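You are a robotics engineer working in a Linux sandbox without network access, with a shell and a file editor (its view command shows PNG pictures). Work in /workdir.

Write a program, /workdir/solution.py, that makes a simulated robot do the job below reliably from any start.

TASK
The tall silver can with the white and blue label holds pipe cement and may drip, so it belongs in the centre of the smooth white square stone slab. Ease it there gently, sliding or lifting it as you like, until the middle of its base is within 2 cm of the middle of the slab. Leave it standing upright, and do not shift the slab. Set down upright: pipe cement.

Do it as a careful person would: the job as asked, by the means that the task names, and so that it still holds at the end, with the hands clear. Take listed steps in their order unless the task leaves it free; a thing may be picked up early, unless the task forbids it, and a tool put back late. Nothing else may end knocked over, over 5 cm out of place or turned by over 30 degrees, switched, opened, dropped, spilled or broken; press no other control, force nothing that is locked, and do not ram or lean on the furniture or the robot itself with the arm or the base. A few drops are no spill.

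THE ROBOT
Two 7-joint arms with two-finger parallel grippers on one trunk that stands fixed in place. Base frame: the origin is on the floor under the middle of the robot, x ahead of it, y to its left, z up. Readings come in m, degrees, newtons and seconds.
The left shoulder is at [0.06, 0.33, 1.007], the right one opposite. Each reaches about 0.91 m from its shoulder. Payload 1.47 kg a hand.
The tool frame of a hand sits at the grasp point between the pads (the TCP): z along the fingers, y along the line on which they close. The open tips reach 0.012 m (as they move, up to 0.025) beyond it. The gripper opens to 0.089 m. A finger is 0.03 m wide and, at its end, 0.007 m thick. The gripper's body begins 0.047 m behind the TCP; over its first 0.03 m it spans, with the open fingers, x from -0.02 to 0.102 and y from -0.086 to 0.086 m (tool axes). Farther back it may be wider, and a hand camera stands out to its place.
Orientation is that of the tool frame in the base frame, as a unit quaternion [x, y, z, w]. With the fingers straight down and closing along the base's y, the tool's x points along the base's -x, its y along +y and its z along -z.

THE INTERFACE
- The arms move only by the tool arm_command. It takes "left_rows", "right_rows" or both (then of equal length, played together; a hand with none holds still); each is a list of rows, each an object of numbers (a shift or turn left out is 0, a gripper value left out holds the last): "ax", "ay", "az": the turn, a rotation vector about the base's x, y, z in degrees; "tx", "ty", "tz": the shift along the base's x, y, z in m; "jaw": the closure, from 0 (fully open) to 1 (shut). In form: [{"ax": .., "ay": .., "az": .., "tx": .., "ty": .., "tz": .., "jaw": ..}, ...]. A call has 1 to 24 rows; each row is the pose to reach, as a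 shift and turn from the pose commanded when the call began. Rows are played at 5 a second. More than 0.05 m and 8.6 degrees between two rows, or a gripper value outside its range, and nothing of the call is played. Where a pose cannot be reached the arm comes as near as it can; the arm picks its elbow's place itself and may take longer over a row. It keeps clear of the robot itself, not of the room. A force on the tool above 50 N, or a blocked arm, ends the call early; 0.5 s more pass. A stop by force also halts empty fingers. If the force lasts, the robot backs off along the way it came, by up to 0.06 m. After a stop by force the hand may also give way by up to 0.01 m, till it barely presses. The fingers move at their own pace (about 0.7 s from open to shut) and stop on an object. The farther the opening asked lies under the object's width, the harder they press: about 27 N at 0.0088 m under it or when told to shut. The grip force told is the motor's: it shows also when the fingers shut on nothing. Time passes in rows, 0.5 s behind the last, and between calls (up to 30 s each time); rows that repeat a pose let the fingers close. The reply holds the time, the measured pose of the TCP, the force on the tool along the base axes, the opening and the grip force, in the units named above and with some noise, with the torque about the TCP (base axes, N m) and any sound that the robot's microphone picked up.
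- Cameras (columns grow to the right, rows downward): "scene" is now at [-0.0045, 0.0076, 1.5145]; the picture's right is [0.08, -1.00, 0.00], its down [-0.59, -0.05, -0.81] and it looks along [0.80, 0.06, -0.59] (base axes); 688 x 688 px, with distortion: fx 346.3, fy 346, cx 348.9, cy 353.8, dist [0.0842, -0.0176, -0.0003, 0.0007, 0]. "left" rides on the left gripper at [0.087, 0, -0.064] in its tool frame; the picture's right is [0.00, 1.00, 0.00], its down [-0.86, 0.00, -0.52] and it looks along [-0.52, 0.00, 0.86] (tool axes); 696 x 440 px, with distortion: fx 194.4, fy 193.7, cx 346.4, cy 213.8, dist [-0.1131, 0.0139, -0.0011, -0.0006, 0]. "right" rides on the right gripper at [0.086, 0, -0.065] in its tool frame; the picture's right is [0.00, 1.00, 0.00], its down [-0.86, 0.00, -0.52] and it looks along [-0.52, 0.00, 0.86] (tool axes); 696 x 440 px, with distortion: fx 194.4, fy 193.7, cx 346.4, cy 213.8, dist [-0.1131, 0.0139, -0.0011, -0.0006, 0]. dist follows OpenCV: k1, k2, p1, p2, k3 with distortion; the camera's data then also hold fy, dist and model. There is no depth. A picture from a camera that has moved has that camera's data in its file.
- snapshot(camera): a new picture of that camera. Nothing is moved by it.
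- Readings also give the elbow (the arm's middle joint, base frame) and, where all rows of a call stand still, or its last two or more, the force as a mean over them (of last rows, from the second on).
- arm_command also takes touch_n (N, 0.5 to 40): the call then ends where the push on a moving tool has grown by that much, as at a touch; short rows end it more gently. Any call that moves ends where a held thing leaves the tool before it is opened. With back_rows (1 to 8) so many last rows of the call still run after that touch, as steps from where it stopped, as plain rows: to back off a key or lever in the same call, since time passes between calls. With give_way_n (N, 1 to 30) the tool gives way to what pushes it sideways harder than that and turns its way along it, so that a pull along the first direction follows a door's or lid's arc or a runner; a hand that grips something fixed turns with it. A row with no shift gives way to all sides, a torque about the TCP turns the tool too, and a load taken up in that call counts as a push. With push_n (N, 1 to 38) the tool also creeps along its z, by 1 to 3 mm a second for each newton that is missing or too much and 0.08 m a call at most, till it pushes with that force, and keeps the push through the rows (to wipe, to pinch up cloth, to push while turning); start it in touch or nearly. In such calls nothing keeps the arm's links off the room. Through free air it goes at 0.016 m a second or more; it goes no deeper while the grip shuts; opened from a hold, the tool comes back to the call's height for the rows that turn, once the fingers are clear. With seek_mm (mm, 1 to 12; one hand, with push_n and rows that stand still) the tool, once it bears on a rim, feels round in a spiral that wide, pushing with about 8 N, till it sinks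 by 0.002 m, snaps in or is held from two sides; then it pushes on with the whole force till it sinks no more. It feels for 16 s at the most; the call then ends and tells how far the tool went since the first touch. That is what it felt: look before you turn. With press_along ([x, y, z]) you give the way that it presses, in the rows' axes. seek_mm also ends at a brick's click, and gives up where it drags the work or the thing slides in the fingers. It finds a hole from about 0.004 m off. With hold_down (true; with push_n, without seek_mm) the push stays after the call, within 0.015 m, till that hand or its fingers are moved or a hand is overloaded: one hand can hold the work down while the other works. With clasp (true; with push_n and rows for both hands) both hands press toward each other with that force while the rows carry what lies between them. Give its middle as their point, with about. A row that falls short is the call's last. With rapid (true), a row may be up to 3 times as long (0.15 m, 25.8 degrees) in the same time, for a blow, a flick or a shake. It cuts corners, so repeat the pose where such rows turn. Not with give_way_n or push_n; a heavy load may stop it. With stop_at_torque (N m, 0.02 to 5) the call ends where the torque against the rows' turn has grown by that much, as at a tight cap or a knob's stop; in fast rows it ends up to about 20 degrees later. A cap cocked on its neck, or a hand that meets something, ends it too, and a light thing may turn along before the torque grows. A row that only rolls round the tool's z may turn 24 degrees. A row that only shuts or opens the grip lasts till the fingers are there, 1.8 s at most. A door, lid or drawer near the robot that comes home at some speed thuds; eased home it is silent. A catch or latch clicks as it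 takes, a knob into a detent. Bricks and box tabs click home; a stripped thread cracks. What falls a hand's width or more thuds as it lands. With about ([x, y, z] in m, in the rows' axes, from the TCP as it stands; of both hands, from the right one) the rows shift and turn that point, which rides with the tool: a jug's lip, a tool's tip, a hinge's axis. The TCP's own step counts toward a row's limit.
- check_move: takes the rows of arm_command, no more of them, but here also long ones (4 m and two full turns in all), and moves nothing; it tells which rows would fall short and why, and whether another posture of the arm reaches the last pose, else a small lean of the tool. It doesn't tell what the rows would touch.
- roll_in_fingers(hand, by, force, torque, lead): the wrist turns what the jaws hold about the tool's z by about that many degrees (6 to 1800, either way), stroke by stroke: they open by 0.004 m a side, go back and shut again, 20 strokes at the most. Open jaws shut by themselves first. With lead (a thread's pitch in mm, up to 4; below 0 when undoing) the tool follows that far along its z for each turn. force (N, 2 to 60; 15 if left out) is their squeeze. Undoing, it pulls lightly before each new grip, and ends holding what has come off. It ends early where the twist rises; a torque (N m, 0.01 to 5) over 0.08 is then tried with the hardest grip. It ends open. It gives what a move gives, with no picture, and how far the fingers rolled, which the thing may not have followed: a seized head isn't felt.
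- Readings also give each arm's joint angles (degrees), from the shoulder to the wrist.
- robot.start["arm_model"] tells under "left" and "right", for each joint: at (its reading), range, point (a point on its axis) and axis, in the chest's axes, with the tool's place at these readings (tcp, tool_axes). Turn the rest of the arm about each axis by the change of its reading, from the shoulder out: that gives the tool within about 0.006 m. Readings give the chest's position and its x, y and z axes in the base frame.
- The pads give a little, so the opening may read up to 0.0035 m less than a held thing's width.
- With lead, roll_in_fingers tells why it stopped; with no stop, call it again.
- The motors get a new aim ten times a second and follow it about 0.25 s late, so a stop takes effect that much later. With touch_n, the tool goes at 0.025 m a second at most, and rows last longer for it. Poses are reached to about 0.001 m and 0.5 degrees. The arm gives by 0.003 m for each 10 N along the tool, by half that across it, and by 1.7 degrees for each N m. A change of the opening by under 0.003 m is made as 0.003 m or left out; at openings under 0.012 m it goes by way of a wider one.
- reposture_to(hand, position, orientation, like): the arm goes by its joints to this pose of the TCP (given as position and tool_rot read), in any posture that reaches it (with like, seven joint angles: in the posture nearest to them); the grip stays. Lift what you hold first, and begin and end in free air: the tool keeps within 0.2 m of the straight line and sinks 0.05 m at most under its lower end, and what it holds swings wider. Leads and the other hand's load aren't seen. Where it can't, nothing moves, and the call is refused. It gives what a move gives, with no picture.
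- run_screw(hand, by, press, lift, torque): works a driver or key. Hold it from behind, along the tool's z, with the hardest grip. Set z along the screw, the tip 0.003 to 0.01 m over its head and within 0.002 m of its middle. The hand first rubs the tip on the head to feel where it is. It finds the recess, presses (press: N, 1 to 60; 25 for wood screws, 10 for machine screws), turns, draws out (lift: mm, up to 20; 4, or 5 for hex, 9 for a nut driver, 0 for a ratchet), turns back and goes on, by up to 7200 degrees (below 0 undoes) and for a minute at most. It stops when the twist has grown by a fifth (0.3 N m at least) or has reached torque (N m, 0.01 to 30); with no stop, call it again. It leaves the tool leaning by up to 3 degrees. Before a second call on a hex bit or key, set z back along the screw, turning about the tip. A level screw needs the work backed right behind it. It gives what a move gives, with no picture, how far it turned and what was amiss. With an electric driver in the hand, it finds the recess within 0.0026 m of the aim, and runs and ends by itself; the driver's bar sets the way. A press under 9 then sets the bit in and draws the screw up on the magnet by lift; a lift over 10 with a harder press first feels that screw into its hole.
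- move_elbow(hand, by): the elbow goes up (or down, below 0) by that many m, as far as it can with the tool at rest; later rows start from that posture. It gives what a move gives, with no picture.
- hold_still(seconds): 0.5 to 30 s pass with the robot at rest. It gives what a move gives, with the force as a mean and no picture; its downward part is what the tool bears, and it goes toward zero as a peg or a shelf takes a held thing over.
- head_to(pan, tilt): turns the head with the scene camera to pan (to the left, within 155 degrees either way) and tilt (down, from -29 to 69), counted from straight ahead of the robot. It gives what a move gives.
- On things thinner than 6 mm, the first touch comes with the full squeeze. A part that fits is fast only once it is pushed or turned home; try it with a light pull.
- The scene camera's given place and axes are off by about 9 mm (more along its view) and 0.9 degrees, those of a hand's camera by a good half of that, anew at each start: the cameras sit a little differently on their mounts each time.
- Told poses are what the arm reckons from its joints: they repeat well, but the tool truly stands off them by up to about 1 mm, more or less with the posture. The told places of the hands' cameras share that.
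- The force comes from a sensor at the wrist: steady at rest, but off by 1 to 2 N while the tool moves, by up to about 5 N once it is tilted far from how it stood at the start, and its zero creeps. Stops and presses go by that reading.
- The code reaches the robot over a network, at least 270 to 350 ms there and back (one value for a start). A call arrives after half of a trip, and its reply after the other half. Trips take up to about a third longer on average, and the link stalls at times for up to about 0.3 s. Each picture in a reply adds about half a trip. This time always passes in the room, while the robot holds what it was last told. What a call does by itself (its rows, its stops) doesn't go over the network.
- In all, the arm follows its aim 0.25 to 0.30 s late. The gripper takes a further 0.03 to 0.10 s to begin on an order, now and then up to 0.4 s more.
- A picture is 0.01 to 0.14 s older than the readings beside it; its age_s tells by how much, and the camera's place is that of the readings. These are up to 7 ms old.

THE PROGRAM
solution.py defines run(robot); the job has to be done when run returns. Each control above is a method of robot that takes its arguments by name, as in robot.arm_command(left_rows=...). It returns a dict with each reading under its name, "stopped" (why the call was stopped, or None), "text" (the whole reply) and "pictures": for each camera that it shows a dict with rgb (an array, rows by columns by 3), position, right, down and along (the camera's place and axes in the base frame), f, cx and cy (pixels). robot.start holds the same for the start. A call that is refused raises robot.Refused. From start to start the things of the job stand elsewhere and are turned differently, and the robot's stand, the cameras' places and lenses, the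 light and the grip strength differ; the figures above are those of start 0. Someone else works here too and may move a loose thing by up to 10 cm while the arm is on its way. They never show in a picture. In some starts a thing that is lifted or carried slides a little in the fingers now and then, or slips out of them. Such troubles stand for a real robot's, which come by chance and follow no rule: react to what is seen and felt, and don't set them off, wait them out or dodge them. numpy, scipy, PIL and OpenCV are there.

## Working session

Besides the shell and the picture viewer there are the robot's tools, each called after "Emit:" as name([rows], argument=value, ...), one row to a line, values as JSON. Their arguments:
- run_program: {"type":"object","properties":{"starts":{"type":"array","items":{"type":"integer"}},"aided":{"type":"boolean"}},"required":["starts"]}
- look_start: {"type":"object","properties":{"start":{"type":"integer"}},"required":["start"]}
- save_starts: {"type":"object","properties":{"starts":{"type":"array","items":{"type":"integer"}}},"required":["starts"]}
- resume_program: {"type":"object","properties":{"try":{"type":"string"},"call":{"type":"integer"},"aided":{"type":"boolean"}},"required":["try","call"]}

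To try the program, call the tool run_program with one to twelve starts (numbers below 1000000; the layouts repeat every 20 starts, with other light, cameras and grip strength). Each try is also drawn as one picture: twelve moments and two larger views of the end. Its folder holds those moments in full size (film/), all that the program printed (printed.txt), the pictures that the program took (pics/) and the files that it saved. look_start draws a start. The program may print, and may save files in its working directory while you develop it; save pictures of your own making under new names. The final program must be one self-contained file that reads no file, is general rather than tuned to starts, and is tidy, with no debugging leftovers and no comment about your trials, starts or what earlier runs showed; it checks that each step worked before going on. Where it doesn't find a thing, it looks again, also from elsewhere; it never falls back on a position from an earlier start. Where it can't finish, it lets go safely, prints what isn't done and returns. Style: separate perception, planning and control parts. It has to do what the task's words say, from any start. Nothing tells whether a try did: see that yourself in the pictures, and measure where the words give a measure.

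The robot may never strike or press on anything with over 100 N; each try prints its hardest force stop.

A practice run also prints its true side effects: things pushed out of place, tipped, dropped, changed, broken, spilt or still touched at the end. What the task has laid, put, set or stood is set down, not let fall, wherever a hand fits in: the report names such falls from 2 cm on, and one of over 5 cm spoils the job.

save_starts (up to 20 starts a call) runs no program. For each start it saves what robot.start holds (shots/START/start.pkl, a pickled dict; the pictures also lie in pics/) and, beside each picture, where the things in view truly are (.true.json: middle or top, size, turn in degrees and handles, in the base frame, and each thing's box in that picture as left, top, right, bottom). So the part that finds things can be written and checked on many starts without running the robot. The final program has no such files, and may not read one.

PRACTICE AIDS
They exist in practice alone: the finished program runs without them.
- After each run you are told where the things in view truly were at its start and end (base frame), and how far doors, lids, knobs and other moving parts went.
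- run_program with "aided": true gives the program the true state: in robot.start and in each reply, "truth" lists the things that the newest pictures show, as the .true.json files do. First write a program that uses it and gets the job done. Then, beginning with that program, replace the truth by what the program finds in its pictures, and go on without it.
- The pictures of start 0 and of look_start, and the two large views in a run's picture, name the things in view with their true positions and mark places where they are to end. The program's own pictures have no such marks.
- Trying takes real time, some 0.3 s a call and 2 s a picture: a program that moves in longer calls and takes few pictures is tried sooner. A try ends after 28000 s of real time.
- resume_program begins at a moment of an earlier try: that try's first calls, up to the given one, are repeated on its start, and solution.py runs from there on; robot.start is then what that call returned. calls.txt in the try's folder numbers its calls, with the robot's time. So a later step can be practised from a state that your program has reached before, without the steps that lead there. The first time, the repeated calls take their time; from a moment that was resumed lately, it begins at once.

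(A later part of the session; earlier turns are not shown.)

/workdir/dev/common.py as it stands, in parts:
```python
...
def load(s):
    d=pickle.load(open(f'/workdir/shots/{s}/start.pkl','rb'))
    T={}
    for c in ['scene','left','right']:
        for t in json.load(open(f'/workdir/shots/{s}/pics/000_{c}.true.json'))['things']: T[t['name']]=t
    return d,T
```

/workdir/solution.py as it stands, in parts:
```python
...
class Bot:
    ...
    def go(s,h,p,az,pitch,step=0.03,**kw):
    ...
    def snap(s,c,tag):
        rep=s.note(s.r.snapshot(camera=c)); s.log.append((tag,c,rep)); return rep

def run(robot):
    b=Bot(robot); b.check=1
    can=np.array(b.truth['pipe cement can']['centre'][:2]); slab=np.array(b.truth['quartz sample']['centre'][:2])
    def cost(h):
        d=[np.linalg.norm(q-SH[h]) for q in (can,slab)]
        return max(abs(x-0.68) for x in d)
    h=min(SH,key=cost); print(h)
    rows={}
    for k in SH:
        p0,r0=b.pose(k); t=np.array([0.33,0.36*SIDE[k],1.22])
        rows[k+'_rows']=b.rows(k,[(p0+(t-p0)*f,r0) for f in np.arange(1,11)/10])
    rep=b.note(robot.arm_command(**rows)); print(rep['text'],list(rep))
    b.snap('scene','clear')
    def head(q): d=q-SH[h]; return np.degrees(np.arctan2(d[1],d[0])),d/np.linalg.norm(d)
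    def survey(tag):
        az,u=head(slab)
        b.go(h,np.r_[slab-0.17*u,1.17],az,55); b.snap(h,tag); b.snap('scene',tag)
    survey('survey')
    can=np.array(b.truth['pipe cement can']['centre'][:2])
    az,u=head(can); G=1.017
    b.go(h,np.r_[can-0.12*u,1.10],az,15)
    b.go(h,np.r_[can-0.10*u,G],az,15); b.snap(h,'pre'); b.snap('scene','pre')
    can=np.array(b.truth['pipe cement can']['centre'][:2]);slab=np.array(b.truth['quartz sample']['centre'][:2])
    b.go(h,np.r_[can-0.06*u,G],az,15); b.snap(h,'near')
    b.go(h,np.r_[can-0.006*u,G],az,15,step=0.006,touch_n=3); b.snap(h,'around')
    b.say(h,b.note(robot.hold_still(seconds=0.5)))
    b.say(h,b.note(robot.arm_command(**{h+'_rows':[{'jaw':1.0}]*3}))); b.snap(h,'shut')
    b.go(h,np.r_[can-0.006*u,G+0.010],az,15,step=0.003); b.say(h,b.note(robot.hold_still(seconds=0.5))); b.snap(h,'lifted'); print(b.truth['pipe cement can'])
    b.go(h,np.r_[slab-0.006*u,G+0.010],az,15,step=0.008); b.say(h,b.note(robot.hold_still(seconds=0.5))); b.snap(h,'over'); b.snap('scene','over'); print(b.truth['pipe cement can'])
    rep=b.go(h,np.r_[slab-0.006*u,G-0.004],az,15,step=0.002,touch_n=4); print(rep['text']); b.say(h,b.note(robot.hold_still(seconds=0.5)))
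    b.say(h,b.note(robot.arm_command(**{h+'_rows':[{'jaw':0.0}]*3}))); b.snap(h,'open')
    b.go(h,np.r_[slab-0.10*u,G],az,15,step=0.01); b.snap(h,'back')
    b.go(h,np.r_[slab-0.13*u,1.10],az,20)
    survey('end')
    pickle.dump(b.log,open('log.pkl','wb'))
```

View /tmp/a.png

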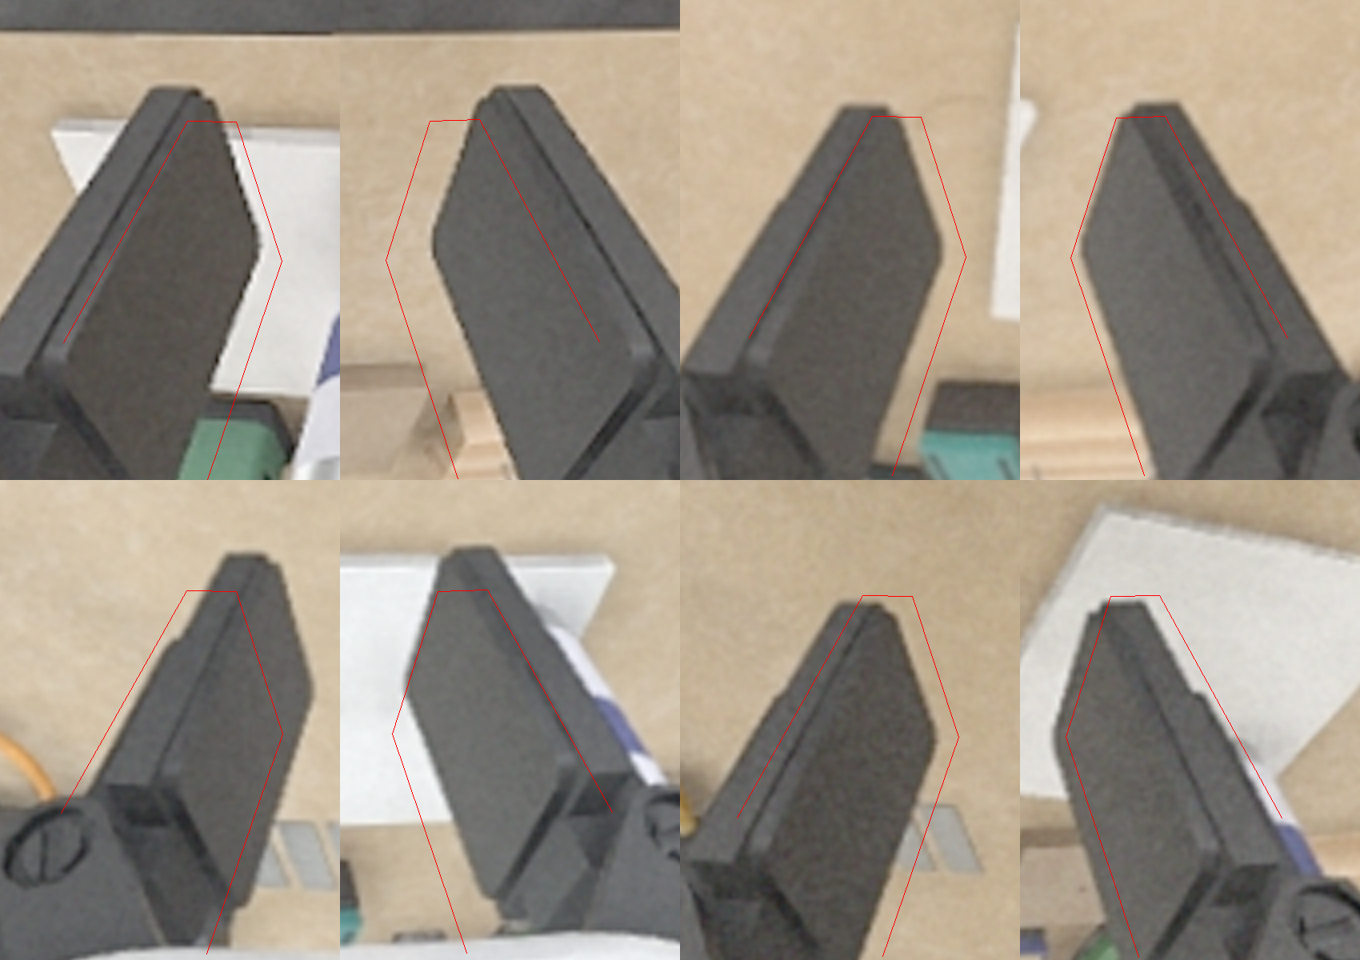

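```bash
cd /workdir; python3 - <<'E'
s=open('solution.py').read()
s=s.replace("b=Bot(robot); b.check=1","b=Bot(robot); b.check=0")
s=s.replace("; print(rep['text'],list(rep))","")
s=s.replace("    survey('survey')\n","")
s=s.replace("    b.go(h,np.r_[can-0.12*u,1.10],az,15)\n","""    b.go(h,np.r_[can-0.14*u,1.20],az,40)
    b.go(h,np.r_[can-0.14*u,1.11],az,15); b.snap(h,'hover'); b.snap('scene','hover')
    can=np.array(b.truth['pipe cement can']['centre'][:2])
    az,u=head(can)
""")
s=s.replace("b.snap(h,'pre'); b.snap('scene','pre')","b.snap(h,'pre')")
s=s.replace("; print(rep['text']); b.say","; b.say").replace("; print(b.truth['pipe cement can'])","")
s=s.replace("b.snap(h,'over'); b.snap('scene','over')","b.snap(h,'over')").replace("; b.snap(h,'open')","").replace("; b.snap(h,'shut')","")
s=s.replace("    b.go(h,np.r_[slab-0.13*u,1.10],az,20)\n    survey('end')","    b.go(h,np.r_[slab-0.14*u,1.11],az,15); b.snap(h,'end'); b.snap('scene','end')")
open('solution.py','w').write(s)
E
```

```text
(no output)
```

Emit:
run_program(starts=[1,3,5,7,8,9,14,15], aided=true)

```text
start 1: the program ran to its end; ended at 44 s after 28 calls; force stops 0; side effects: none; picture: runs/003_start1/film.png
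truly, at the start (base frame, m): pipe cement can middle [0.492, -0.019, 0.959], turned 90.0 degrees; quartz sample middle [0.553, -0.093, 0.866], turned 90.0 degrees
truly, at the end (base frame, m): pipe cement can middle [0.553, -0.093, 0.959], turned 91.0 degrees; quartz sample middle [0.553, -0.093, 0.866], turned 90.0 degrees
truly, parts that move: laser level switch turns from -25 (shut) to 25 (open) degrees: -25 at the start, -25 to -25 on the way, -25 at the end
0693, 1.1993] [-0.1  0.3 -0.7] F [0.6, -0.6, 1.4] T [0.15, 0.18, 0.02] 0.089 0.0 [7.1, -49.2, 21.5, 137.8, 36.1, 42.6, -26.5] []
10.1 None [0.3834, 0.0687, 1.1099] [ 0.3 -0.3 -0.1] F [1.3, -1.2, 1.2] T [0.14, 0.19, 0.05] 0.089 0.1 [72.2, -41.2, -12.5, 166.9, 49.0, -33.9, -45.8] []
13.1 None [0.4143, 0.0436, 1.0176] [ 0.1 -0.2  0.6] F [0.7, -2.0, 1.4] T [0.21, 0.2, 0.19] 0.089 0.1 [94.4, -13.9, -50.3, 168.4, 10.3, -55.9, -14.8] []
14.9 None [0.4454, 0.0183, 1.0166] [ 0.1 -0.4 -0.4] F [0.9, -1.5, 1.2] T [0.16, 0.18, 0.11] 0.089 0.1 [96.0, -2.3, -56.2, 160.9, 1.6, -54.7, -2.3] []
18.5 None [0.4874, -0.0149, 1.017] [0.1 0.3 0. ] F [0.4, -1.6, 1.9] T [0.22, 0.24, 0.15] 0.089 0.0 [90.3, 11.0, -55.2, 150.2, -7.0, -52.4, 12.4] []
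20.4 None [0.4872, -0.0147, 1.017] None F [0.4, -1.5, 1.7] T [0.2, 0.22, 0.14] 0.089 0.0 [90.3, 11.0, -55.2, 150.2, -7.0, -52.4, 12.4] []
22.1 None [0.487, -0.0147, 1.0169] None F [0.8, -2.4, 2.3] T [-0.03, 0.28, 0.16] 0.0797 28.0 [90.3, 11.4, -55.1, 150.3, -6.6, -53.0, 12.2] []
23.9 None [0.4868, -0.0153, 1.0272] [-0.5 -0.1  0.2] F [0.9, -1.9, -4.3] T [0.23, 0.25, 0.14] 0.0797 28.0 [91.7, 7.5, -55.7, 150.3, -5.9, -49.8, 8.8] []
25.2 None [0.4868, -0.0153, 1.0273] None F [1.1, -1.7, -4.2] T [0.24, 0.27, 0.1] 0.0797 27.8 [91.7, 7.5, -55.7, 150.3, -5.9, -49.9, 8.9] []
29.5 None [0.5489, -0.0895, 1.0267] [ 0.6 -0.3 -0.3] F [0.7, -0.9, -4.6] T [0.17, 0.21, 0.05] 0.0797 27.7 [82.6, 25.5, -49.5, 129.9, -10.6, -44.3, 25.7] []
30.9 None [0.5489, -0.0892, 1.0268] None F [0.7, -1.1, -4.5] T [0.18, 0.21, 0.08] 0.0797 27.7 [82.6, 25.5, -49.5, 130.0, -10.6, -44.4, 25.7] []
33.9 stopped in row 7 (left hand): the force on the tool changed by as much as was asked; the commanded pose now lies on the row's line, as far along as the tool got [0.5485, -0.0891, 1.0172] [0.2 0.1 4.2] F [0.7, -1.5, -2.3] T [0.14, 0.17, 0.13] 0.0797 27.8 [82.0, 27.2, -48.8, 130.1, -9.8, -46.0, 25.7] []
35.3 None [0.5486, -0.0891, 1.0172] None F [0.7, -1.8, -3.1] T [0.12, 0.17, 0.14] 0.0797 27.8 [82.0, 27.2, -48.7, 130.1, -9.8, -45.9, 25.7] []
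37.0 None [0.5486, -0.0891, 1.0171] None F [0.4, -1.6, 1.5] T [0.19, 0.19, 0.17] 0.089 0.0 [81.9, 27.2, -48.7, 130.1, -9.9, -45.9, 25.7] []
40.0 None [0.4746, -0.03, 1.0163] [-0.6  0.2 -0.7] F [1.0, -1.2, 1.2] T [0.14, 0.17, 0.05] 0.089 0.1 [93.7, 11.2, -54.4, 150.4, -2.2, -52.2, 10.2] []
42.2 None [0.4445, -0.0053, 1.1114] [ 0.4 -0.3  1.4] F [0.9, -1.1, 1.3] T [0.15, 0.18, 0.06] 0.089 0.1 [93.0, -21.2, -36.2, 151.3, 37.1, -38.4, -37.8] []

start 3: the program ran to its end; ended at 44 s after 28 calls; force stops 0; side effects: none; picture: runs/003_start3/film.png
truly, at the start (base frame, m): pipe cement can middle [0.551, 0.161, 0.959], turned 153.0 degrees; quartz sample middle [0.645, 0.18, 0.866], turned 153.0 degrees
truly, at the end (base frame, m): pipe cement can middle [0.647, 0.181, 0.959], turned 152.0 degrees; quartz sample middle [0.645, 0.18, 0.866], turned 153.0 degrees; laser level switch middle [0.92, -0.057, 0.975], turned to -25.0 degrees (shut -25.0, open 25.0); laser level middle [0.92, -0.04, 0.91], turned 0.0 degrees
truly, parts that move: laser level switch turns from -25 (shut) to 25 (open) degrees: -25 at the start, -25 to -25 on the way, -25 at the end
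7 0. ] F [-0.3, -0.5, 0.1] T [0.03, -0.01, 0.02] 0.0888 0.1 [14.7, -18.6, 26.9, 118.9, 18.9, 28.8, -13.2] []
10.1 None [0.4518, 0.0617, 1.1102] [-0.2 -0.3  0.2] F [0.2, -0.2, -0.4] T [0.04, -0.01, 0.03] 0.0888 0.0 [93.5, -11.1, -41.9, 145.9, 15.7, -34.7, -18.4] []
12.9 None [0.4805, 0.0904, 1.017] [0.2 0.1 0. ] F [0.0, -0.5, 0.5] T [-0.05, 0.06, 0.05] 0.0888 0.1 [87.1, 18.5, -48.2, 140.6, -10.5, -50.3, 19.0] []
15.0 None [0.508, 0.1194, 1.0173] [-0.6  0.8  0.3] F [-0.2, 0.3, 0.9] T [-0.12, 0.1, -0.04] 0.0888 0.1 [82.9, 24.3, -45.3, 131.9, -11.8, -47.0, 23.2] []
18.6 None [0.5469, 0.156, 1.0165] [ 0.1 -0.8 -0.5] F [-0.2, -0.4, -0.1] T [0.0, 0.01, 0.02] 0.0888 0.0 [75.5, 31.3, -40.4, 119.3, -15.1, -42.3, 29.4] []
20.5 None [0.5469, 0.1561, 1.0167] None F [-0.1, -0.4, 0.2] T [-0.02, 0.04, 0.03] 0.0888 0.2 [75.6, 31.3, -40.4, 119.3, -15.1, -42.3, 29.4] []
22.2 None [0.5464, 0.1563, 1.0167] None F [-1.0, 1.2, 0.3] T [0.02, 0.05, 0.06] 0.0799 21.0 [75.6, 31.3, -40.4, 119.4, -15.1, -42.5, 29.3] []
23.9 None [0.5474, 0.1561, 1.0271] [ 0.6 -0.7  0.1] F [0.4, 0.0, -6.0] T [-0.03, 0.05, 0.04] 0.0799 20.5 [75.7, 29.9, -40.5, 119.2, -15.6, -41.2, 28.9] []
25.3 None [0.5475, 0.1566, 1.0272] None F [0.0, -0.4, -5.9] T [-0.03, 0.05, 0.04] 0.0799 20.9 [75.6, 30.0, -40.5, 119.1, -15.5, -41.2, 28.9] []
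29.5 None [0.6407, 0.1759, 1.026] [-0.1  0.1 -1. ] F [0.0, -0.3, -5.8] T [-0.03, 0.06, 0.04] 0.0799 21.2 [57.3, 41.9, -31.8, 94.8, -29.2, -35.7, 41.8] []
31.0 None [0.6409, 0.1756, 1.0261] None F [-0.1, -0.4, -5.8] T [-0.04, 0.06, 0.03] 0.0799 20.4 [57.3, 41.8, -31.9, 94.8, -29.1, -35.7, 41.8] []
34.1 stopped in row 7 (right hand): the force on the tool changed by as much as was asked; the commanded pose now lies on the row's line, as far along as the tool got [0.641, 0.1761, 1.0171] [0.2 0.3 4.1] F [0.7, -0.1, -3.5] T [-0.01, 0.0, 0.04] 0.0799 21.0 [57.6, 43.0, -32.0, 95.0, -27.7, -36.7, 40.9] []
35.4 None [0.641, 0.1761, 1.0171] None F [0.7, -0.3, -4.0] T [-0.02, 0.02, 0.07] 0.0799 21.3 [57.6, 43.0, -32.0, 95.0, -27.7, -36.7, 40.9] []
37.1 None [0.641, 0.1761, 1.0171] None F [-0.1, -0.4, 0.1] T [-0.02, 0.03, 0.03] 0.0888 0.0 [57.6, 43.0, -32.0, 95.0, -27.7, -36.7, 40.9] []
40.1 None [0.5739, 0.1089, 1.0169] [-0.4 -0.4 -0.1] F [0.1, -0.3, 0.1] T [-0.01, 0.03, 0.04] 0.0888 0.0 [66.4, 29.4, -38.1, 120.7, -23.4, -45.9, 31.1] []
42.3 None [0.5453, 0.0812, 1.1093] [-0.7  0.2 -0.7] F [0.0, 0.2, -0.2] T [-0.01, 0.0, -0.02] 0.0888 0.1 [69.0, 9.1, -39.1, 126.8, -30.3, -33.5, 27.7] []

start 5: the program ran to its end; ended at 43 s after 28 calls; force stops 0; side effects: none; picture: runs/003_start5/film.png
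truly, at the start (base frame, m): pipe cement can middle [0.523, -0.156, 0.959], turned 102.0 degrees; quartz sample middle [0.598, -0.217, 0.866], turned 102.0 degrees
truly, at the end (base frame, m): pipe cement can middle [0.589, -0.209, 0.959], turned 107.0 degrees; quartz sample middle [0.598, -0.217, 0.866], turned 102.0 degrees; laser level switch middle [0.82, -0.204, 0.975], turned to -25.0 degrees (shut -25.0, open 25.0); laser level middle [0.82, -0.187, 0.91], turned 0.0 degrees; brad strip middle [0.82, -0.31, 0.861], turned -89.0 degrees
truly, parts that move: laser level switch turns from -25 (shut) to 25 (open) degrees: -25 at the start, -25 to -25 on the way, -25 at the end
.5  0. ] F [0.9, -0.2, 3.5] T [0.27, 0.34, 0.01] 0.0887 0.0 [15.9, -23.8, 26.2, 122.9, 23.7, 29.9, -16.6] []
10.3 None [0.4262, -0.0544, 1.1101] [-0.2  0.2  0.1] F [0.6, 0.4, 4.9] T [0.46, 0.51, -0.03] 0.0887 0.1 [89.8, -15.6, -34.9, 149.9, 20.4, -35.4, -23.4] []
13.0 None [0.4542, -0.084, 1.0165] [ 0.2 -0.4 -0.5] F [0.8, 0.5, 5.4] T [0.5, 0.56, -0.08] 0.0887 0.0 [89.4, 13.7, -47.1, 145.6, -7.4, -50.9, 13.5] []
14.9 None [0.4813, -0.1126, 1.0174] [-0.3 -0.   0.4] F [1.2, 1.1, 5.0] T [0.44, 0.54, -0.17] 0.0887 0.0 [86.6, 20.6, -46.6, 137.1, -10.8, -48.5, 20.4] []
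18.5 None [0.5188, -0.1518, 1.0172] [-0.1 -0.1  0.2] F [1.0, 0.6, 5.0] T [0.46, 0.53, -0.11] 0.0887 0.1 [79.7, 28.2, -42.1, 124.8, -13.6, -44.5, 26.5] []
20.5 None [0.5188, -0.1514, 1.0172] None F [1.0, 0.7, 5.0] T [0.44, 0.53, -0.12] 0.0887 0.1 [79.7, 28.2, -42.1, 124.9, -13.6, -44.5, 26.5] []
22.3 None [0.5188, -0.1513, 1.0172] None F [1.0, 0.5, 5.6] T [0.52, 0.79, -0.09] 0.0796 27.1 [79.7, 28.3, -42.1, 124.9, -13.5, -44.7, 26.5] []
24.1 None [0.5189, -0.1522, 1.0255] [ 0.  -0.5 -1.5] F [1.1, 0.7, -0.8] T [0.5, 0.57, -0.13] 0.0796 26.6 [80.0, 27.2, -42.3, 124.7, -13.6, -43.7, 25.9] []
25.4 None [0.5189, -0.1519, 1.0259] None F [1.1, 0.8, -1.0] T [0.46, 0.56, -0.13] 0.0796 27.1 [80.1, 27.1, -42.3, 124.8, -13.6, -43.7, 25.9] []
29.4 None [0.5942, -0.2116, 1.0305] [0.3 1.1 3.5] F [-1.6, 3.1, 9.2] T [0.59, 0.64, -0.11] 0.0789 26.2 [65.8, 39.7, -34.0, 99.2, -22.7, -34.6, 38.1] []
30.8 None [0.5942, -0.2117, 1.0305] None F [-1.4, 3.2, 8.8] T [0.58, 0.63, -0.13] 0.0789 26.7 [65.8, 39.7, -34.0, 99.2, -22.7, -34.6, 38.1] []
33.1 stopped in row 4 (left hand): the force on the tool changed by as much as was asked; the commanded pose now lies on the row's line, as far along as the tool got [0.5934, -0.2119, 1.0305] [-0.5  0.8 17.5] F [-0.5, 1.6, 5.4] T [0.39, 0.51, -0.13] 0.0789 26.8 [66.1, 39.7, -34.1, 99.4, -22.2, -34.7, 37.5] []
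34.4 None [0.5939, -0.2127, 1.0306] None F [-0.6, 0.7, 5.3] T [0.3, 0.65, -0.16] 0.0789 26.6 [65.6, 39.6, -33.7, 99.0, -23.0, -34.1, 37.7] []
36.1 None [0.5936, -0.2124, 1.0308] None F [0.2, 1.9, 5.6] T [0.47, 0.56, -0.1] 0.0887 0.1 [65.6, 39.5, -33.6, 99.2, -23.0, -34.2, 37.7] []
39.1 None [0.5295, -0.1442, 1.0165] [ 0.5  0.4 -0.5] F [0.9, 0.5, 5.2] T [0.48, 0.54, -0.09] 0.0887 0.0 [76.6, 28.7, -40.9, 124.0, -15.6, -45.4, 26.7] []
41.5 None [0.5017, -0.1161, 1.109] [ 0.3 -0.5 -1. ] F [1.1, 0.4, 4.8] T [0.45, 0.51, -0.1] 0.0887 0.0 [84.3, 6.9, -44.5, 130.9, -14.6, -32.1, 15.7] []

start 7: the program ran to its end; ended at 43 s after 29 calls; force stops 0; side effects: none; picture: runs/003_start7/film.png
truly, at the start (base frame, m): pipe cement can middle [0.72, 0.332, 0.959], turned -14.0 degrees; quartz sample middle [0.633, 0.292, 0.866], turned -14.0 degrees
truly, at the end (base frame, m): pipe cement can middle [0.641, 0.292, 0.959], turned -10.0 degrees; quartz sample middle [0.633, 0.292, 0.866], turned -14.0 degrees; drawer front middle [0.867, 0.32, 0.869], turned -90.0 degrees
left
10.2 None [0.5796, 0.3322, 1.1999] [-0.4  0.6 -0.1] F [-0.5, 0.0, 0.3] T [0.0, 0.03, 0.02] 0.0888 0.0 [1.6, -23.6, -1.7, 125.7, -1.0, 28.0, 0.3] []
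12.0 None [0.5801, 0.3315, 1.1104] [ 0.1 -0.1  0.4] F [-0.2, 0.2, 0.4] T [-0.01, 0.08, 0.0] 0.0888 0.1 [-2.3, -15.0, 1.6, 152.9, -1.2, -32.7, 1.0] []
14.8 None [0.6204, 0.3317, 1.0167] [ 0.4  0.  -0.3] F [0.0, 0.2, 0.4] T [-0.03, 0.09, -0.01] 0.0888 0.0 [-1.7, 8.3, 2.0, 148.1, 0.9, -51.6, -0.5] []
16.6 None [0.6602, 0.3323, 1.0176] [0.2 0.5 0.6] F [-0.3, 0.3, 0.4] T [-0.02, 0.07, -0.01] 0.0888 0.1 [-2.1, 13.6, 1.8, 139.9, -0.2, -48.7, -0.1] []
20.1 None [0.7139, 0.3319, 1.017] [-0.1 -0.1  0. ] F [-0.1, 0.5, 0.4] T [-0.03, 0.08, -0.03] 0.0888 0.0 [-4.7, 21.0, 5.4, 128.2, 1.4, -44.1, -3.0] []
21.9 None [0.7137, 0.3319, 1.0169] None F [-0.1, 0.4, 0.5] T [-0.03, 0.09, -0.03] 0.0888 0.0 [-4.7, 21.0, 5.4, 128.3, 1.4, -44.1, -3.0] []
23.6 None [0.7136, 0.3315, 1.017] None F [0.6, 0.4, 1.2] T [-0.06, 0.18, -0.03] 0.0796 27.6 [-4.7, 21.0, 5.4, 128.3, 1.4, -44.2, -3.0] []
25.3 None [0.7134, 0.3323, 1.0272] [-0.6  0.3  0.2] F [0.0, 0.4, -5.4] T [-0.02, 0.13, -0.04] 0.0796 27.3 [-4.4, 19.3, 5.4, 128.3, 2.2, -42.2, -3.0] []
26.6 None [0.7138, 0.3322, 1.0265] None F [0.0, 0.1, -5.7] T [-0.01, 0.12, 0.01] 0.0796 27.2 [-4.4, 19.4, 5.4, 128.3, 2.3, -42.3, -3.0] []
30.3 None [0.628, 0.2925, 1.0299] [1.  0.5 2.9] F [2.8, 1.8, 3.6] T [0.07, -0.1, 0.01] 0.0792 27.3 [1.4, 7.9, 7.5, 145.7, 12.0, -49.9, -6.8] []
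31.6 None [0.628, 0.2925, 1.0299] None F [2.8, 1.6, 4.4] T [0.09, -0.05, -0.02] 0.0792 27.4 [1.4, 7.9, 7.5, 145.7, 11.9, -49.9, -6.7] []
33.6 stopped in row 4 (left hand): the force on the tool changed by as much as was asked; the commanded pose now lies on the row's line, as far along as the tool got [0.6277, 0.2921, 1.0296] [ 0.7  0.1 16.6] F [1.7, 1.3, 1.1] T [0.16, 0.04, -0.06] 0.0792 27.6 [0.9, 7.4, 7.4, 145.9, 10.4, -48.9, -5.9] []
34.9 None [0.6277, 0.292, 1.0296] None F [1.1, 0.1, 1.2] T [0.18, 0.04, -0.03] 0.0792 28.0 [0.9, 7.4, 7.4, 145.9, 10.6, -48.8, -6.0] []
36.6 None [0.6277, 0.292, 1.0297] None F [0.0, 0.3, 0.4] T [-0.02, 0.1, -0.02] 0.0888 0.1 [0.7, 7.2, 7.4, 146.0, 10.2, -48.4, -5.1] []
39.5 None [0.5325, 0.2916, 1.0175] [-0.5 -0.1  0.5] F [-0.1, 0.1, 0.7] T [-0.02, 0.13, 0.03] 0.0888 0.0 [2.8, -4.6, 9.0, 164.6, 13.9, -55.4, -4.2] []
41.6 None [0.493, 0.2915, 1.1089] [-0.  -0.1 -1.1] F [0.0, 0.5, 0.2] T [-0.02, 0.06, -0.03] 0.0888 0.1 [2.1, -34.8, 12.9, 167.2, 22.5, -28.1, -9.6] []

start 8: the program ran to its end; ended at 43 s after 28 calls; force stops 0; side effects: none; picture: runs/003_start8/film.png
truly, at the start (base frame, m): pipe cement can middle [0.796, 0.059, 0.959], turned -26.0 degrees; quartz sample middle [0.702, 0.038, 0.866], turned -26.0 degrees
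truly, at the end (base frame, m): pipe cement can middle [0.703, 0.041, 0.959], turned -26.0 degrees; quartz sample middle [0.702, 0.038, 0.866], turned -26.0 degrees
[0.6645, 0.1077, 1.2004] [-0.1  0.3  0.4] F [0.0, -0.1, -0.4] T [-0.02, -0.04, 0.02] 0.0888 0.1 [64.1, 0.8, -44.2, 101.8, 1.6, 27.8, -1.0] []
10.9 None [0.6649, 0.1072, 1.1099] [ 0.3 -0.2 -0.1] F [-0.1, 0.2, -0.1] T [-0.01, -0.03, -0.01] 0.0888 0.1 [12.6, 7.8, 8.7, 127.8, 2.6, -30.7, -3.4] []
13.7 None [0.7023, 0.0941, 1.0169] [ 0.1  0.5 -0.1] F [-0.2, -0.1, -0.2] T [0.01, -0.04, 0.03] 0.0888 0.1 [13.7, 25.6, 8.1, 121.2, 2.3, -42.0, -4.8] []
15.4 None [0.7395, 0.0785, 1.0176] [-0.2 -1.2  0.6] F [0.0, 0.1, 0.0] T [-0.02, -0.02, -0.02] 0.0888 0.1 [15.0, 30.9, 7.4, 111.3, 3.4, -36.8, -6.2] []
18.9 None [0.7905, 0.0623, 1.0162] [ 0.1  1.2 -0.8] F [0.0, 0.0, -0.3] T [-0.01, -0.04, 0.0] 0.0888 0.0 [15.9, 39.7, 6.6, 96.7, 3.4, -31.6, -6.7] []
20.8 None [0.7907, 0.0614, 1.0161] None F [0.1, 0.1, -0.4] T [-0.02, -0.04, -0.01] 0.0888 0.0 [16.1, 39.8, 6.6, 96.5, 3.6, -31.6, -6.8] []
22.6 None [0.7904, 0.0612, 1.0163] None F [-0.8, -0.2, -0.3] T [0.04, 0.09, 0.06] 0.0797 27.9 [16.9, 39.7, 5.9, 96.6, 4.7, -31.7, -7.2] []
24.9 None [0.79, 0.0611, 1.0286] [-0.4  0.   1.6] F [-1.9, -1.4, 1.3] T [-0.06, 0.03, -0.01] 0.0792 27.7 [15.7, 38.3, 6.9, 96.5, 3.3, -29.7, -6.5] []
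26.2 None [0.79, 0.0612, 1.0286] None F [-1.9, -1.8, 1.6] T [-0.06, 0.02, 0.03] 0.0792 27.4 [15.7, 38.3, 6.9, 96.5, 3.3, -29.7, -6.5] []
30.3 None [0.6986, 0.0424, 1.0289] [2.2 2.3 1.9] F [2.7, 0.5, 3.3] T [-0.17, -0.22, 0.07] 0.0792 27.3 [24.9, 26.5, 4.2, 116.4, 14.4, -39.1, -11.2] []
31.6 None [0.6989, 0.0428, 1.0288] None F [3.0, 0.2, 3.4] T [-0.2, -0.18, 0.04] 0.0792 27.7 [24.8, 26.5, 4.3, 116.4, 14.4, -39.0, -11.0] []
33.8 stopped in row 4 (left hand): the force on the tool changed by as much as was asked; the commanded pose now lies on the row's line, as far along as the tool got [0.6988, 0.0429, 1.0288] [ 2.4  2.8 15.8] F [2.0, -0.5, 0.5] T [-0.14, -0.12, 0.07] 0.0792 27.4 [24.8, 26.5, 4.3, 116.5, 14.4, -39.1, -11.0] []
35.2 None [0.6982, 0.042, 1.0288] None F [1.4, 1.8, -0.1] T [0.02, -0.11, 0.01] 0.0792 27.5 [24.6, 26.3, 4.4, 116.6, 14.0, -38.7, -10.9] []
36.9 None [0.6975, 0.0412, 1.0298] None F [0.1, -0.2, -0.5] T [-0.02, -0.07, 0.02] 0.0888 0.1 [24.5, 25.9, 4.5, 116.7, 13.9, -38.0, -10.7] []
39.8 None [0.6082, 0.0728, 1.0165] [ 0.   0.2 -0.5] F [0.1, 0.0, -0.5] T [-0.03, -0.07, -0.01] 0.0888 0.1 [24.4, 14.9, 6.3, 138.0, 13.7, -48.8, -8.3] []
42.0 None [0.5705, 0.0863, 1.1085] [-0.1 -0.1 -1.5] F [0.2, 0.3, -0.5] T [-0.03, -0.05, -0.04] 0.0888 0.1 [25.5, -5.0, 7.5, 143.0, 21.4, -34.6, -13.7] []

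start 9: the program ran to its end; ended at 43 s after 28 calls; force stops 0; side effects: none; picture: runs/003_start9/film.png
truly, at the start (base frame, m): pipe cement can middle [0.633, -0.111, 0.959], turned -85.0 degrees; quartz sample middle [0.566, -0.042, 0.866], turned -85.0 degrees; laser level switch middle [0.77, -0.166, 0.975], turned to -25.0 degrees (shut -25.0, open 25.0)
truly, at the end (base frame, m): pipe cement can middle [0.567, -0.043, 0.959], turned -84.0 degrees; quartz sample middle [0.566, -0.042, 0.866], turned -85.0 degrees; laser level switch middle [0.77, -0.166, 0.975], turned to -25.0 degrees (shut -25.0, open 25.0); drawer front middle [0.75, 0.22, 0.869], turned -90.0 degrees; laser level middle [0.77, -0.15, 0.91], turned 0.0 degrees
truly, parts that move: laser level switch turns from -25 (shut) to 25 (open) degrees: -25 at the start, -25 to -25 on the way, -25 at the end
1997] [ 0.1 -0.5 -0.3] F [-2.3, 1.3, -1.2] T [-0.2, -0.28, 0.06] 0.0888 0.0 [37.1, -11.2, 0.5, 114.6, 0.0, 26.6, 0.2] []
10.1 None [0.5221, -0.0252, 1.1112] [0.  0.4 1.2] F [-3.1, 1.6, -1.8] T [-0.19, -0.25, 0.14] 0.0888 0.0 [38.9, -2.9, -1.3, 140.7, 0.1, -33.1, -0.3] []
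12.9 None [0.5538, -0.0502, 1.016] [ 0.  -0.2 -1. ] F [-3.2, 1.6, -1.7] T [-0.17, -0.23, 0.13] 0.0888 0.0 [38.2, 17.0, -0.7, 135.0, -0.3, -47.1, 0.5] []
14.7 None [0.5859, -0.0743, 1.0176] [0.4 0.1 0.6] F [-2.9, 1.5, -1.5] T [-0.18, -0.22, 0.12] 0.0888 0.1 [38.1, 22.1, -0.7, 126.1, -0.2, -43.1, 0.2] []
18.2 None [0.6278, -0.1075, 1.0166] [-0.4 -0.2 -0.4] F [-3.1, 1.7, -1.8] T [-0.2, -0.25, 0.12] 0.0888 0.0 [37.9, 29.8, -0.4, 113.3, -0.1, -38.0, 0.2] []
20.1 None [0.628, -0.1074, 1.0166] None F [-3.1, 1.7, -1.8] T [-0.2, -0.25, 0.12] 0.0888 0.1 [37.9, 29.8, -0.4, 113.3, -0.1, -38.0, 0.2] []
21.8 None [0.6279, -0.1076, 1.0166] None F [-3.5, 2.5, -1.8] T [-0.25, -0.23, 0.07] 0.0792 28.0 [38.0, 29.8, -0.4, 113.3, -0.1, -38.0, 0.1] []
23.4 None [0.6282, -0.1073, 1.0268] [-0.   0.  -0.2] F [-3.2, 1.7, -7.5] T [-0.16, -0.22, 0.12] 0.0792 28.0 [37.6, 28.7, -0.1, 113.3, -0.4, -36.9, 0.6] []
24.8 None [0.6283, -0.1072, 1.0263] None F [-2.9, 1.7, -7.7] T [-0.17, -0.22, 0.11] 0.0792 28.4 [37.5, 28.7, -0.1, 113.3, -0.4, -37.0, 0.6] []
28.9 None [0.5612, -0.038, 1.0275] [-0.   0.3  0.5] F [-2.9, 1.5, -7.4] T [-0.13, -0.19, 0.13] 0.0792 27.8 [35.0, 14.7, 0.0, 135.2, -3.6, -44.8, 1.7] []
30.2 None [0.561, -0.0382, 1.027] None F [-2.9, 1.4, -7.5] T [-0.14, -0.19, 0.13] 0.0792 27.8 [35.1, 14.8, 0.0, 135.2, -3.5, -44.7, 1.7] []
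33.6 stopped in row 8 (left hand): the force on the tool changed by as much as was asked; the commanded pose now lies on the row's line, as far along as the tool got [0.5617, -0.0392, 1.0167] [ 0.5 -0.9  3.7] F [-2.4, 1.1, -5.0] T [-0.12, -0.22, 0.12] 0.0792 28.1 [35.0, 17.0, 0.1, 135.0, -3.4, -47.3, 1.6] []
34.9 None [0.5618, -0.0391, 1.0167] None F [-2.5, 1.1, -5.9] T [-0.14, -0.2, 0.12] 0.0792 27.9 [35.0, 17.0, 0.1, 135.0, -3.4, -47.3, 1.7] []
36.6 None [0.5614, -0.0383, 1.0168] None F [-3.0, 1.3, -1.6] T [-0.15, -0.22, 0.15] 0.0888 0.1 [34.9, 16.9, 0.1, 135.1, -3.5, -47.3, 1.7] []
39.5 None [0.4865, 0.0189, 1.0171] [-0.3 -0.1  0.1] F [-2.8, 1.6, -1.7] T [-0.18, -0.22, 0.09] 0.0888 0.2 [34.2, 3.2, 0.2, 154.6, -3.8, -52.7, 1.3] []
41.7 None [0.4554, 0.0436, 1.1091] [ 0.3  0.2 -0.9] F [-3.0, 1.4, -2.0] T [-0.21, -0.27, 0.15] 0.0888 0.1 [34.1, -21.5, -1.8, 158.7, -8.9, -32.3, 5.9] []

start 14: the program ran to its end; ended at 43 s after 28 calls; force stops 0; side effects: none; picture: runs/003_start14/film.png
truly, at the start (base frame, m): pipe cement can middle [0.506, 0.098, 0.959], turned 166.0 degrees; quartz sample middle [0.593, 0.139, 0.866], turned 166.0 degrees
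truly, at the end (base frame, m): pipe cement can middle [0.593, 0.139, 0.959], turned 166.0 degrees; quartz sample middle [0.593, 0.139, 0.866], turned 166.0 degrees; laser level switch middle [0.879, -0.067, 0.975], turned to -25.0 degrees (shut -25.0, open 25.0); laser level middle [0.879, -0.05, 0.91], turned 0.0 degrees
truly, parts that move: laser level switch turns from -25 (shut) to 25 (open) degrees: -25 at the start, -25 to -25 on the way, -25 at the end
-0.7, 0.3] T [0.04, 0.0, 0.03] 0.0888 0.0 [9.6, -36.1, 26.6, 130.1, 34.3, 35.6, -24.4] []
10.2 None [0.4046, 0.0009, 1.1104] [-0.4 -0.2  0.4] F [-0.3, -0.3, 0.5] T [-0.04, 0.04, 0.01] 0.0888 0.2 [86.9, -27.9, -27.8, 157.8, 35.8, -36.7, -38.5] []
12.9 None [0.4345, 0.0291, 1.017] [0.7 0.3 0. ] F [-0.1, -0.5, 0.3] T [-0.02, 0.02, 0.03] 0.0888 0.1 [100.8, 3.9, -58.3, 156.4, -2.5, -53.6, 4.1] []
14.7 None [0.4628, 0.0565, 1.0181] [0.1 0.  1.1] F [-0.4, -0.4, 0.7] T [-0.05, 0.05, -0.01] 0.0888 0.0 [98.5, 14.3, -60.0, 148.1, -9.7, -51.9, 17.2] []
18.3 None [0.5011, 0.0936, 1.0161] [-0.6 -0.2 -0.9] F [-0.1, -0.3, 0.4] T [-0.03, 0.04, 0.02] 0.0888 0.0 [89.6, 23.8, -53.9, 136.7, -13.3, -49.5, 25.6] []
20.1 None [0.5008, 0.0936, 1.0161] None F [-0.2, -0.3, 0.5] T [-0.04, 0.04, 0.02] 0.0888 0.0 [89.6, 23.8, -53.9, 136.7, -13.3, -49.6, 25.6] []
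21.9 None [0.5008, 0.0935, 1.0162] None F [-0.9, -1.2, 0.4] T [-0.14, 0.07, 0.0] 0.0795 28.5 [89.6, 23.8, -53.9, 136.8, -13.2, -49.5, 25.6] []
23.6 None [0.5017, 0.0938, 1.0264] [ 0.  -0.  -0.6] F [-0.2, -0.8, -5.2] T [-0.07, 0.09, 0.05] 0.0795 27.4 [90.1, 21.8, -54.3, 136.6, -13.6, -48.0, 25.0] []
24.9 None [0.5019, 0.0937, 1.0265] None F [-0.2, -0.8, -5.4] T [-0.05, 0.08, 0.06] 0.0795 27.8 [90.0, 21.8, -54.3, 136.6, -13.6, -48.1, 25.0] []
28.9 None [0.5886, 0.135, 1.0271] [-0.1  0.2  0.1] F [-0.3, -0.7, -5.2] T [-0.07, 0.09, 0.04] 0.0795 27.9 [71.2, 34.0, -43.7, 113.9, -23.4, -42.3, 37.6] []
30.3 None [0.5888, 0.1351, 1.0268] None F [-0.2, -0.4, -5.2] T [-0.09, 0.09, 0.02] 0.0795 27.5 [71.2, 34.1, -43.7, 113.9, -23.3, -42.3, 37.6] []
33.7 stopped in row 7 (right hand): the force on the tool changed by as much as was asked; the commanded pose now lies on the row's line, as far along as the tool got [0.5882, 0.1348, 1.0162] [-0.5 -0.   3.2] F [-0.6, 0.3, -2.5] T [-0.12, 0.02, -0.04] 0.0795 27.3 [72.1, 36.1, -44.9, 114.0, -22.5, -43.9, 38.4] []
35.0 None [0.5883, 0.1348, 1.0162] None F [-0.7, 0.0, -3.7] T [-0.09, 0.01, -0.05] 0.0795 27.9 [72.1, 36.1, -44.9, 114.0, -22.5, -43.9, 38.4] []
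36.8 None [0.5883, 0.1348, 1.0161] None F [-0.2, -0.1, 0.4] T [-0.04, 0.04, -0.02] 0.0888 0.0 [72.0, 36.1, -44.9, 114.0, -22.5, -43.9, 38.4] []
39.7 None [0.5214, 0.0697, 1.0165] [ 0.6 -0.1 -0.5] F [-0.2, -0.5, 0.4] T [-0.02, 0.03, 0.02] 0.0888 0.0 [82.3, 22.8, -51.4, 136.2, -18.4, -50.9, 26.6] []
41.9 None [0.491, 0.0426, 1.1101] [-1.   0.5  0.1] F [-0.4, -0.6, 0.3] T [0.0, 0.01, 0.03] 0.0888 0.0 [93.1, -9.0, -51.6, 143.2, -0.9, -32.0, -6.5] []

start 15: the program ran to its end; ended at 43 s after 28 calls; force stops 0; side effects: none; picture: runs/003_start15/film.png
truly, at the start (base frame, m): pipe cement can middle [0.8, 0.076, 0.959], turned -29.0 degrees; quartz sample middle [0.705, 0.061, 0.866], turned -29.0 degrees
truly, at the end (base frame, m): pipe cement can middle [0.71, 0.065, 0.959], turned -27.0 degrees; quartz sample middle [0.705, 0.061, 0.866], turned -29.0 degrees
left
8.9 None [0.6684, 0.1222, 1.2] [0.8 0.7 0. ] F [1.5, -1.0, -0.6] T [0.07, 0.06, 0.07] 0.0888 0.2 [56.9, 0.3, -38.1, 102.3, 0.4, 27.4, -0.2] []
11.3 None [0.6673, 0.1217, 1.1105] [-0.3  0.2  0.5] F [2.0, -1.5, -0.3] T [0.02, 0.01, 0.16] 0.0888 0.0 [15.6, 7.3, 3.5, 128.4, 0.1, -30.8, -0.4] []
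14.0 None [0.7051, 0.1078, 1.0167] [-0.3 -0.7 -0.3] F [1.7, -2.0, -0.9] T [0.03, -0.07, 0.2] 0.0888 0.0 [16.2, 25.0, 3.3, 121.7, 0.5, -41.7, -1.6] []
15.8 None [0.7438, 0.0957, 1.017] [0.6 0.2 0. ] F [1.7, -1.8, -0.6] T [0.02, -0.05, 0.18] 0.0888 0.1 [17.4, 30.6, 2.6, 111.8, 2.2, -37.1, -3.1] []
19.3 None [0.7939, 0.0777, 1.0165] [-0.4 -0.2 -0.5] F [1.7, -1.8, -0.7] T [0.04, -0.03, 0.19] 0.0888 0.0 [17.8, 39.1, 2.3, 97.2, 2.4, -31.3, -3.2] []
21.2 None [0.7937, 0.0777, 1.0166] None F [1.6, -1.9, -0.6] T [0.04, -0.03, 0.21] 0.0888 0.1 [17.8, 39.1, 2.4, 97.3, 2.4, -31.3, -3.2] []
22.9 None [0.7939, 0.0785, 1.0169] None F [2.7, -0.1, -0.5] T [0.09, -0.1, 0.22] 0.0792 27.8 [17.2, 39.1, 2.8, 97.3, 1.6, -31.4, -2.9] []
24.7 None [0.7943, 0.0759, 1.0316] [-0.  -2.   4.6] F [0.9, -3.6, 0.3] T [0.02, -0.03, 0.19] 0.0796 2.9 [17.2, 37.8, 2.9, 96.9, 1.6, -30.0, -2.8] []
26.0 None [0.7939, 0.0757, 1.0312] None F [2.2, -4.1, 2.6] T [-0.02, -0.13, 0.15] 0.0792 27.2 [17.2, 37.9, 3.0, 97.0, 1.5, -30.4, -2.8] []
29.9 None [0.7032, 0.067, 1.0316] [3.9 4.1 4.6] F [7.1, -0.9, 7.4] T [0.05, -0.38, 0.17] 0.0792 27.9 [25.4, 25.7, 0.4, 118.1, 11.2, -40.4, -7.2] []
31.3 None [0.7033, 0.0671, 1.0315] None F [6.8, -1.1, 6.6] T [0.04, -0.35, 0.18] 0.0792 27.6 [25.3, 25.7, 0.4, 118.1, 11.1, -40.3, -7.2] []
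33.4 stopped in row 4 (left hand): the force on the tool changed by as much as was asked; the commanded pose now lies on the row's line, as far along as the tool got [0.7036, 0.0672, 1.0315] [ 4.3  4.3 18.5] F [2.6, -2.0, -1.0] T [-0.04, 0.03, 0.2] 0.0792 28.4 [25.1, 25.7, 0.5, 118.1, 11.0, -40.1, -7.1] []
34.8 None [0.7035, 0.0671, 1.0315] None F [2.7, -1.4, -0.8] T [0.0, 0.02, 0.18] 0.0792 27.9 [25.2, 25.7, 0.5, 118.1, 10.9, -40.1, -7.1] []
36.4 None [0.7035, 0.0671, 1.0315] None F [1.7, -1.8, -0.6] T [0.03, -0.02, 0.19] 0.0888 0.0 [25.2, 25.7, 0.5, 118.1, 10.9, -40.1, -7.1] []
39.4 None [0.6093, 0.0934, 1.017] [-1.1 -0.1  0. ] F [1.6, -1.7, -0.5] T [0.04, 0.0, 0.19] 0.0888 0.0 [25.8, 13.6, 2.1, 139.8, 11.6, -48.9, -5.9] []
41.5 None [0.5734, 0.1059, 1.1096] [ 0.8 -0.6 -0.4] F [1.8, -1.9, -0.1] T [0.07, 0.04, 0.2] 0.0888 0.0 [27.0, -6.3, 3.6, 144.1, 20.0, -34.1, -13.5] []
```

```bash
cd /workdir/dev; cat > logs.py <<'E'
import pickle,glob,numpy as np
for f in sorted(glob.glob('../runs/003*/log.pkl')):
    log=pickle.load(open(f,'rb')); print(f[8:-8],end=' ')
    for t,c,r in log:
        T={x['name']:x for x in r['truth']}
        k=T.get('pipe cement can')
        if k and c!='scene' or t=='clear': print(t,k['centre'],k['tilt'],end='|')
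    print()
E
python3 logs.py; python3 - <<'E'
import pickle,numpy as np,cv2
from PIL import Image
rows=[]
for s in [1,7,9,15]:
    log=pickle.load(open(f'/workdir/runs/003_start{s}/log.pkl','rb'))
    ims=[r['pictures'][c]['rgb'][40:400,130:570] for t,c,r in log if c!='scene' and t in ('hover','pre','end')]
    rows.append(np.hstack(ims))
Image.fromarray(np.vstack(rows)).save('/tmp/a.png')
E
```

```text
003_start1 clear [0.492, -0.019, 0.959] 0|hover [0.492, -0.019, 0.959] 0|pre [0.492, -0.019, 0.959] 0|near [0.492, -0.019, 0.959] 0|end [0.553, -0.093, 0.959] 0|
003_start14 clear [0.506, 0.098, 0.959] 0|hover [0.506, 0.098, 0.959] 0|pre [0.506, 0.098, 0.959] 0|end [0.593, 0.139, 0.959] 0|
003_start15 clear [0.8, 0.076, 0.959] 0|end [0.71, 0.065, 0.959] 0|
003_start3 clear [0.551, 0.161, 0.959] 0|hover [0.551, 0.161, 0.959] 0|pre [0.551, 0.161, 0.959] 0|near [0.551, 0.161, 0.959] 0|around [0.551, 0.161, 0.959] 0|lifted [0.552, 0.161, 0.97] 0|end [0.647, 0.181, 0.959] 0|
003_start5 clear [0.523, -0.156, 0.959] 0|hover [0.523, -0.156, 0.959] 0|pre [0.523, -0.156, 0.959] 0|end [0.589, -0.209, 0.959] 0|
003_start7 clear [0.72, 0.332, 0.959] 0|end [0.641, 0.292, 0.959] 0|
003_start8 clear [0.796, 0.059, 0.959] 0|end [0.703, 0.041, 0.959] 0|
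003_start9 clear [0.633, -0.111, 0.959] 0|end [0.567, -0.043, 0.959] 0|
```

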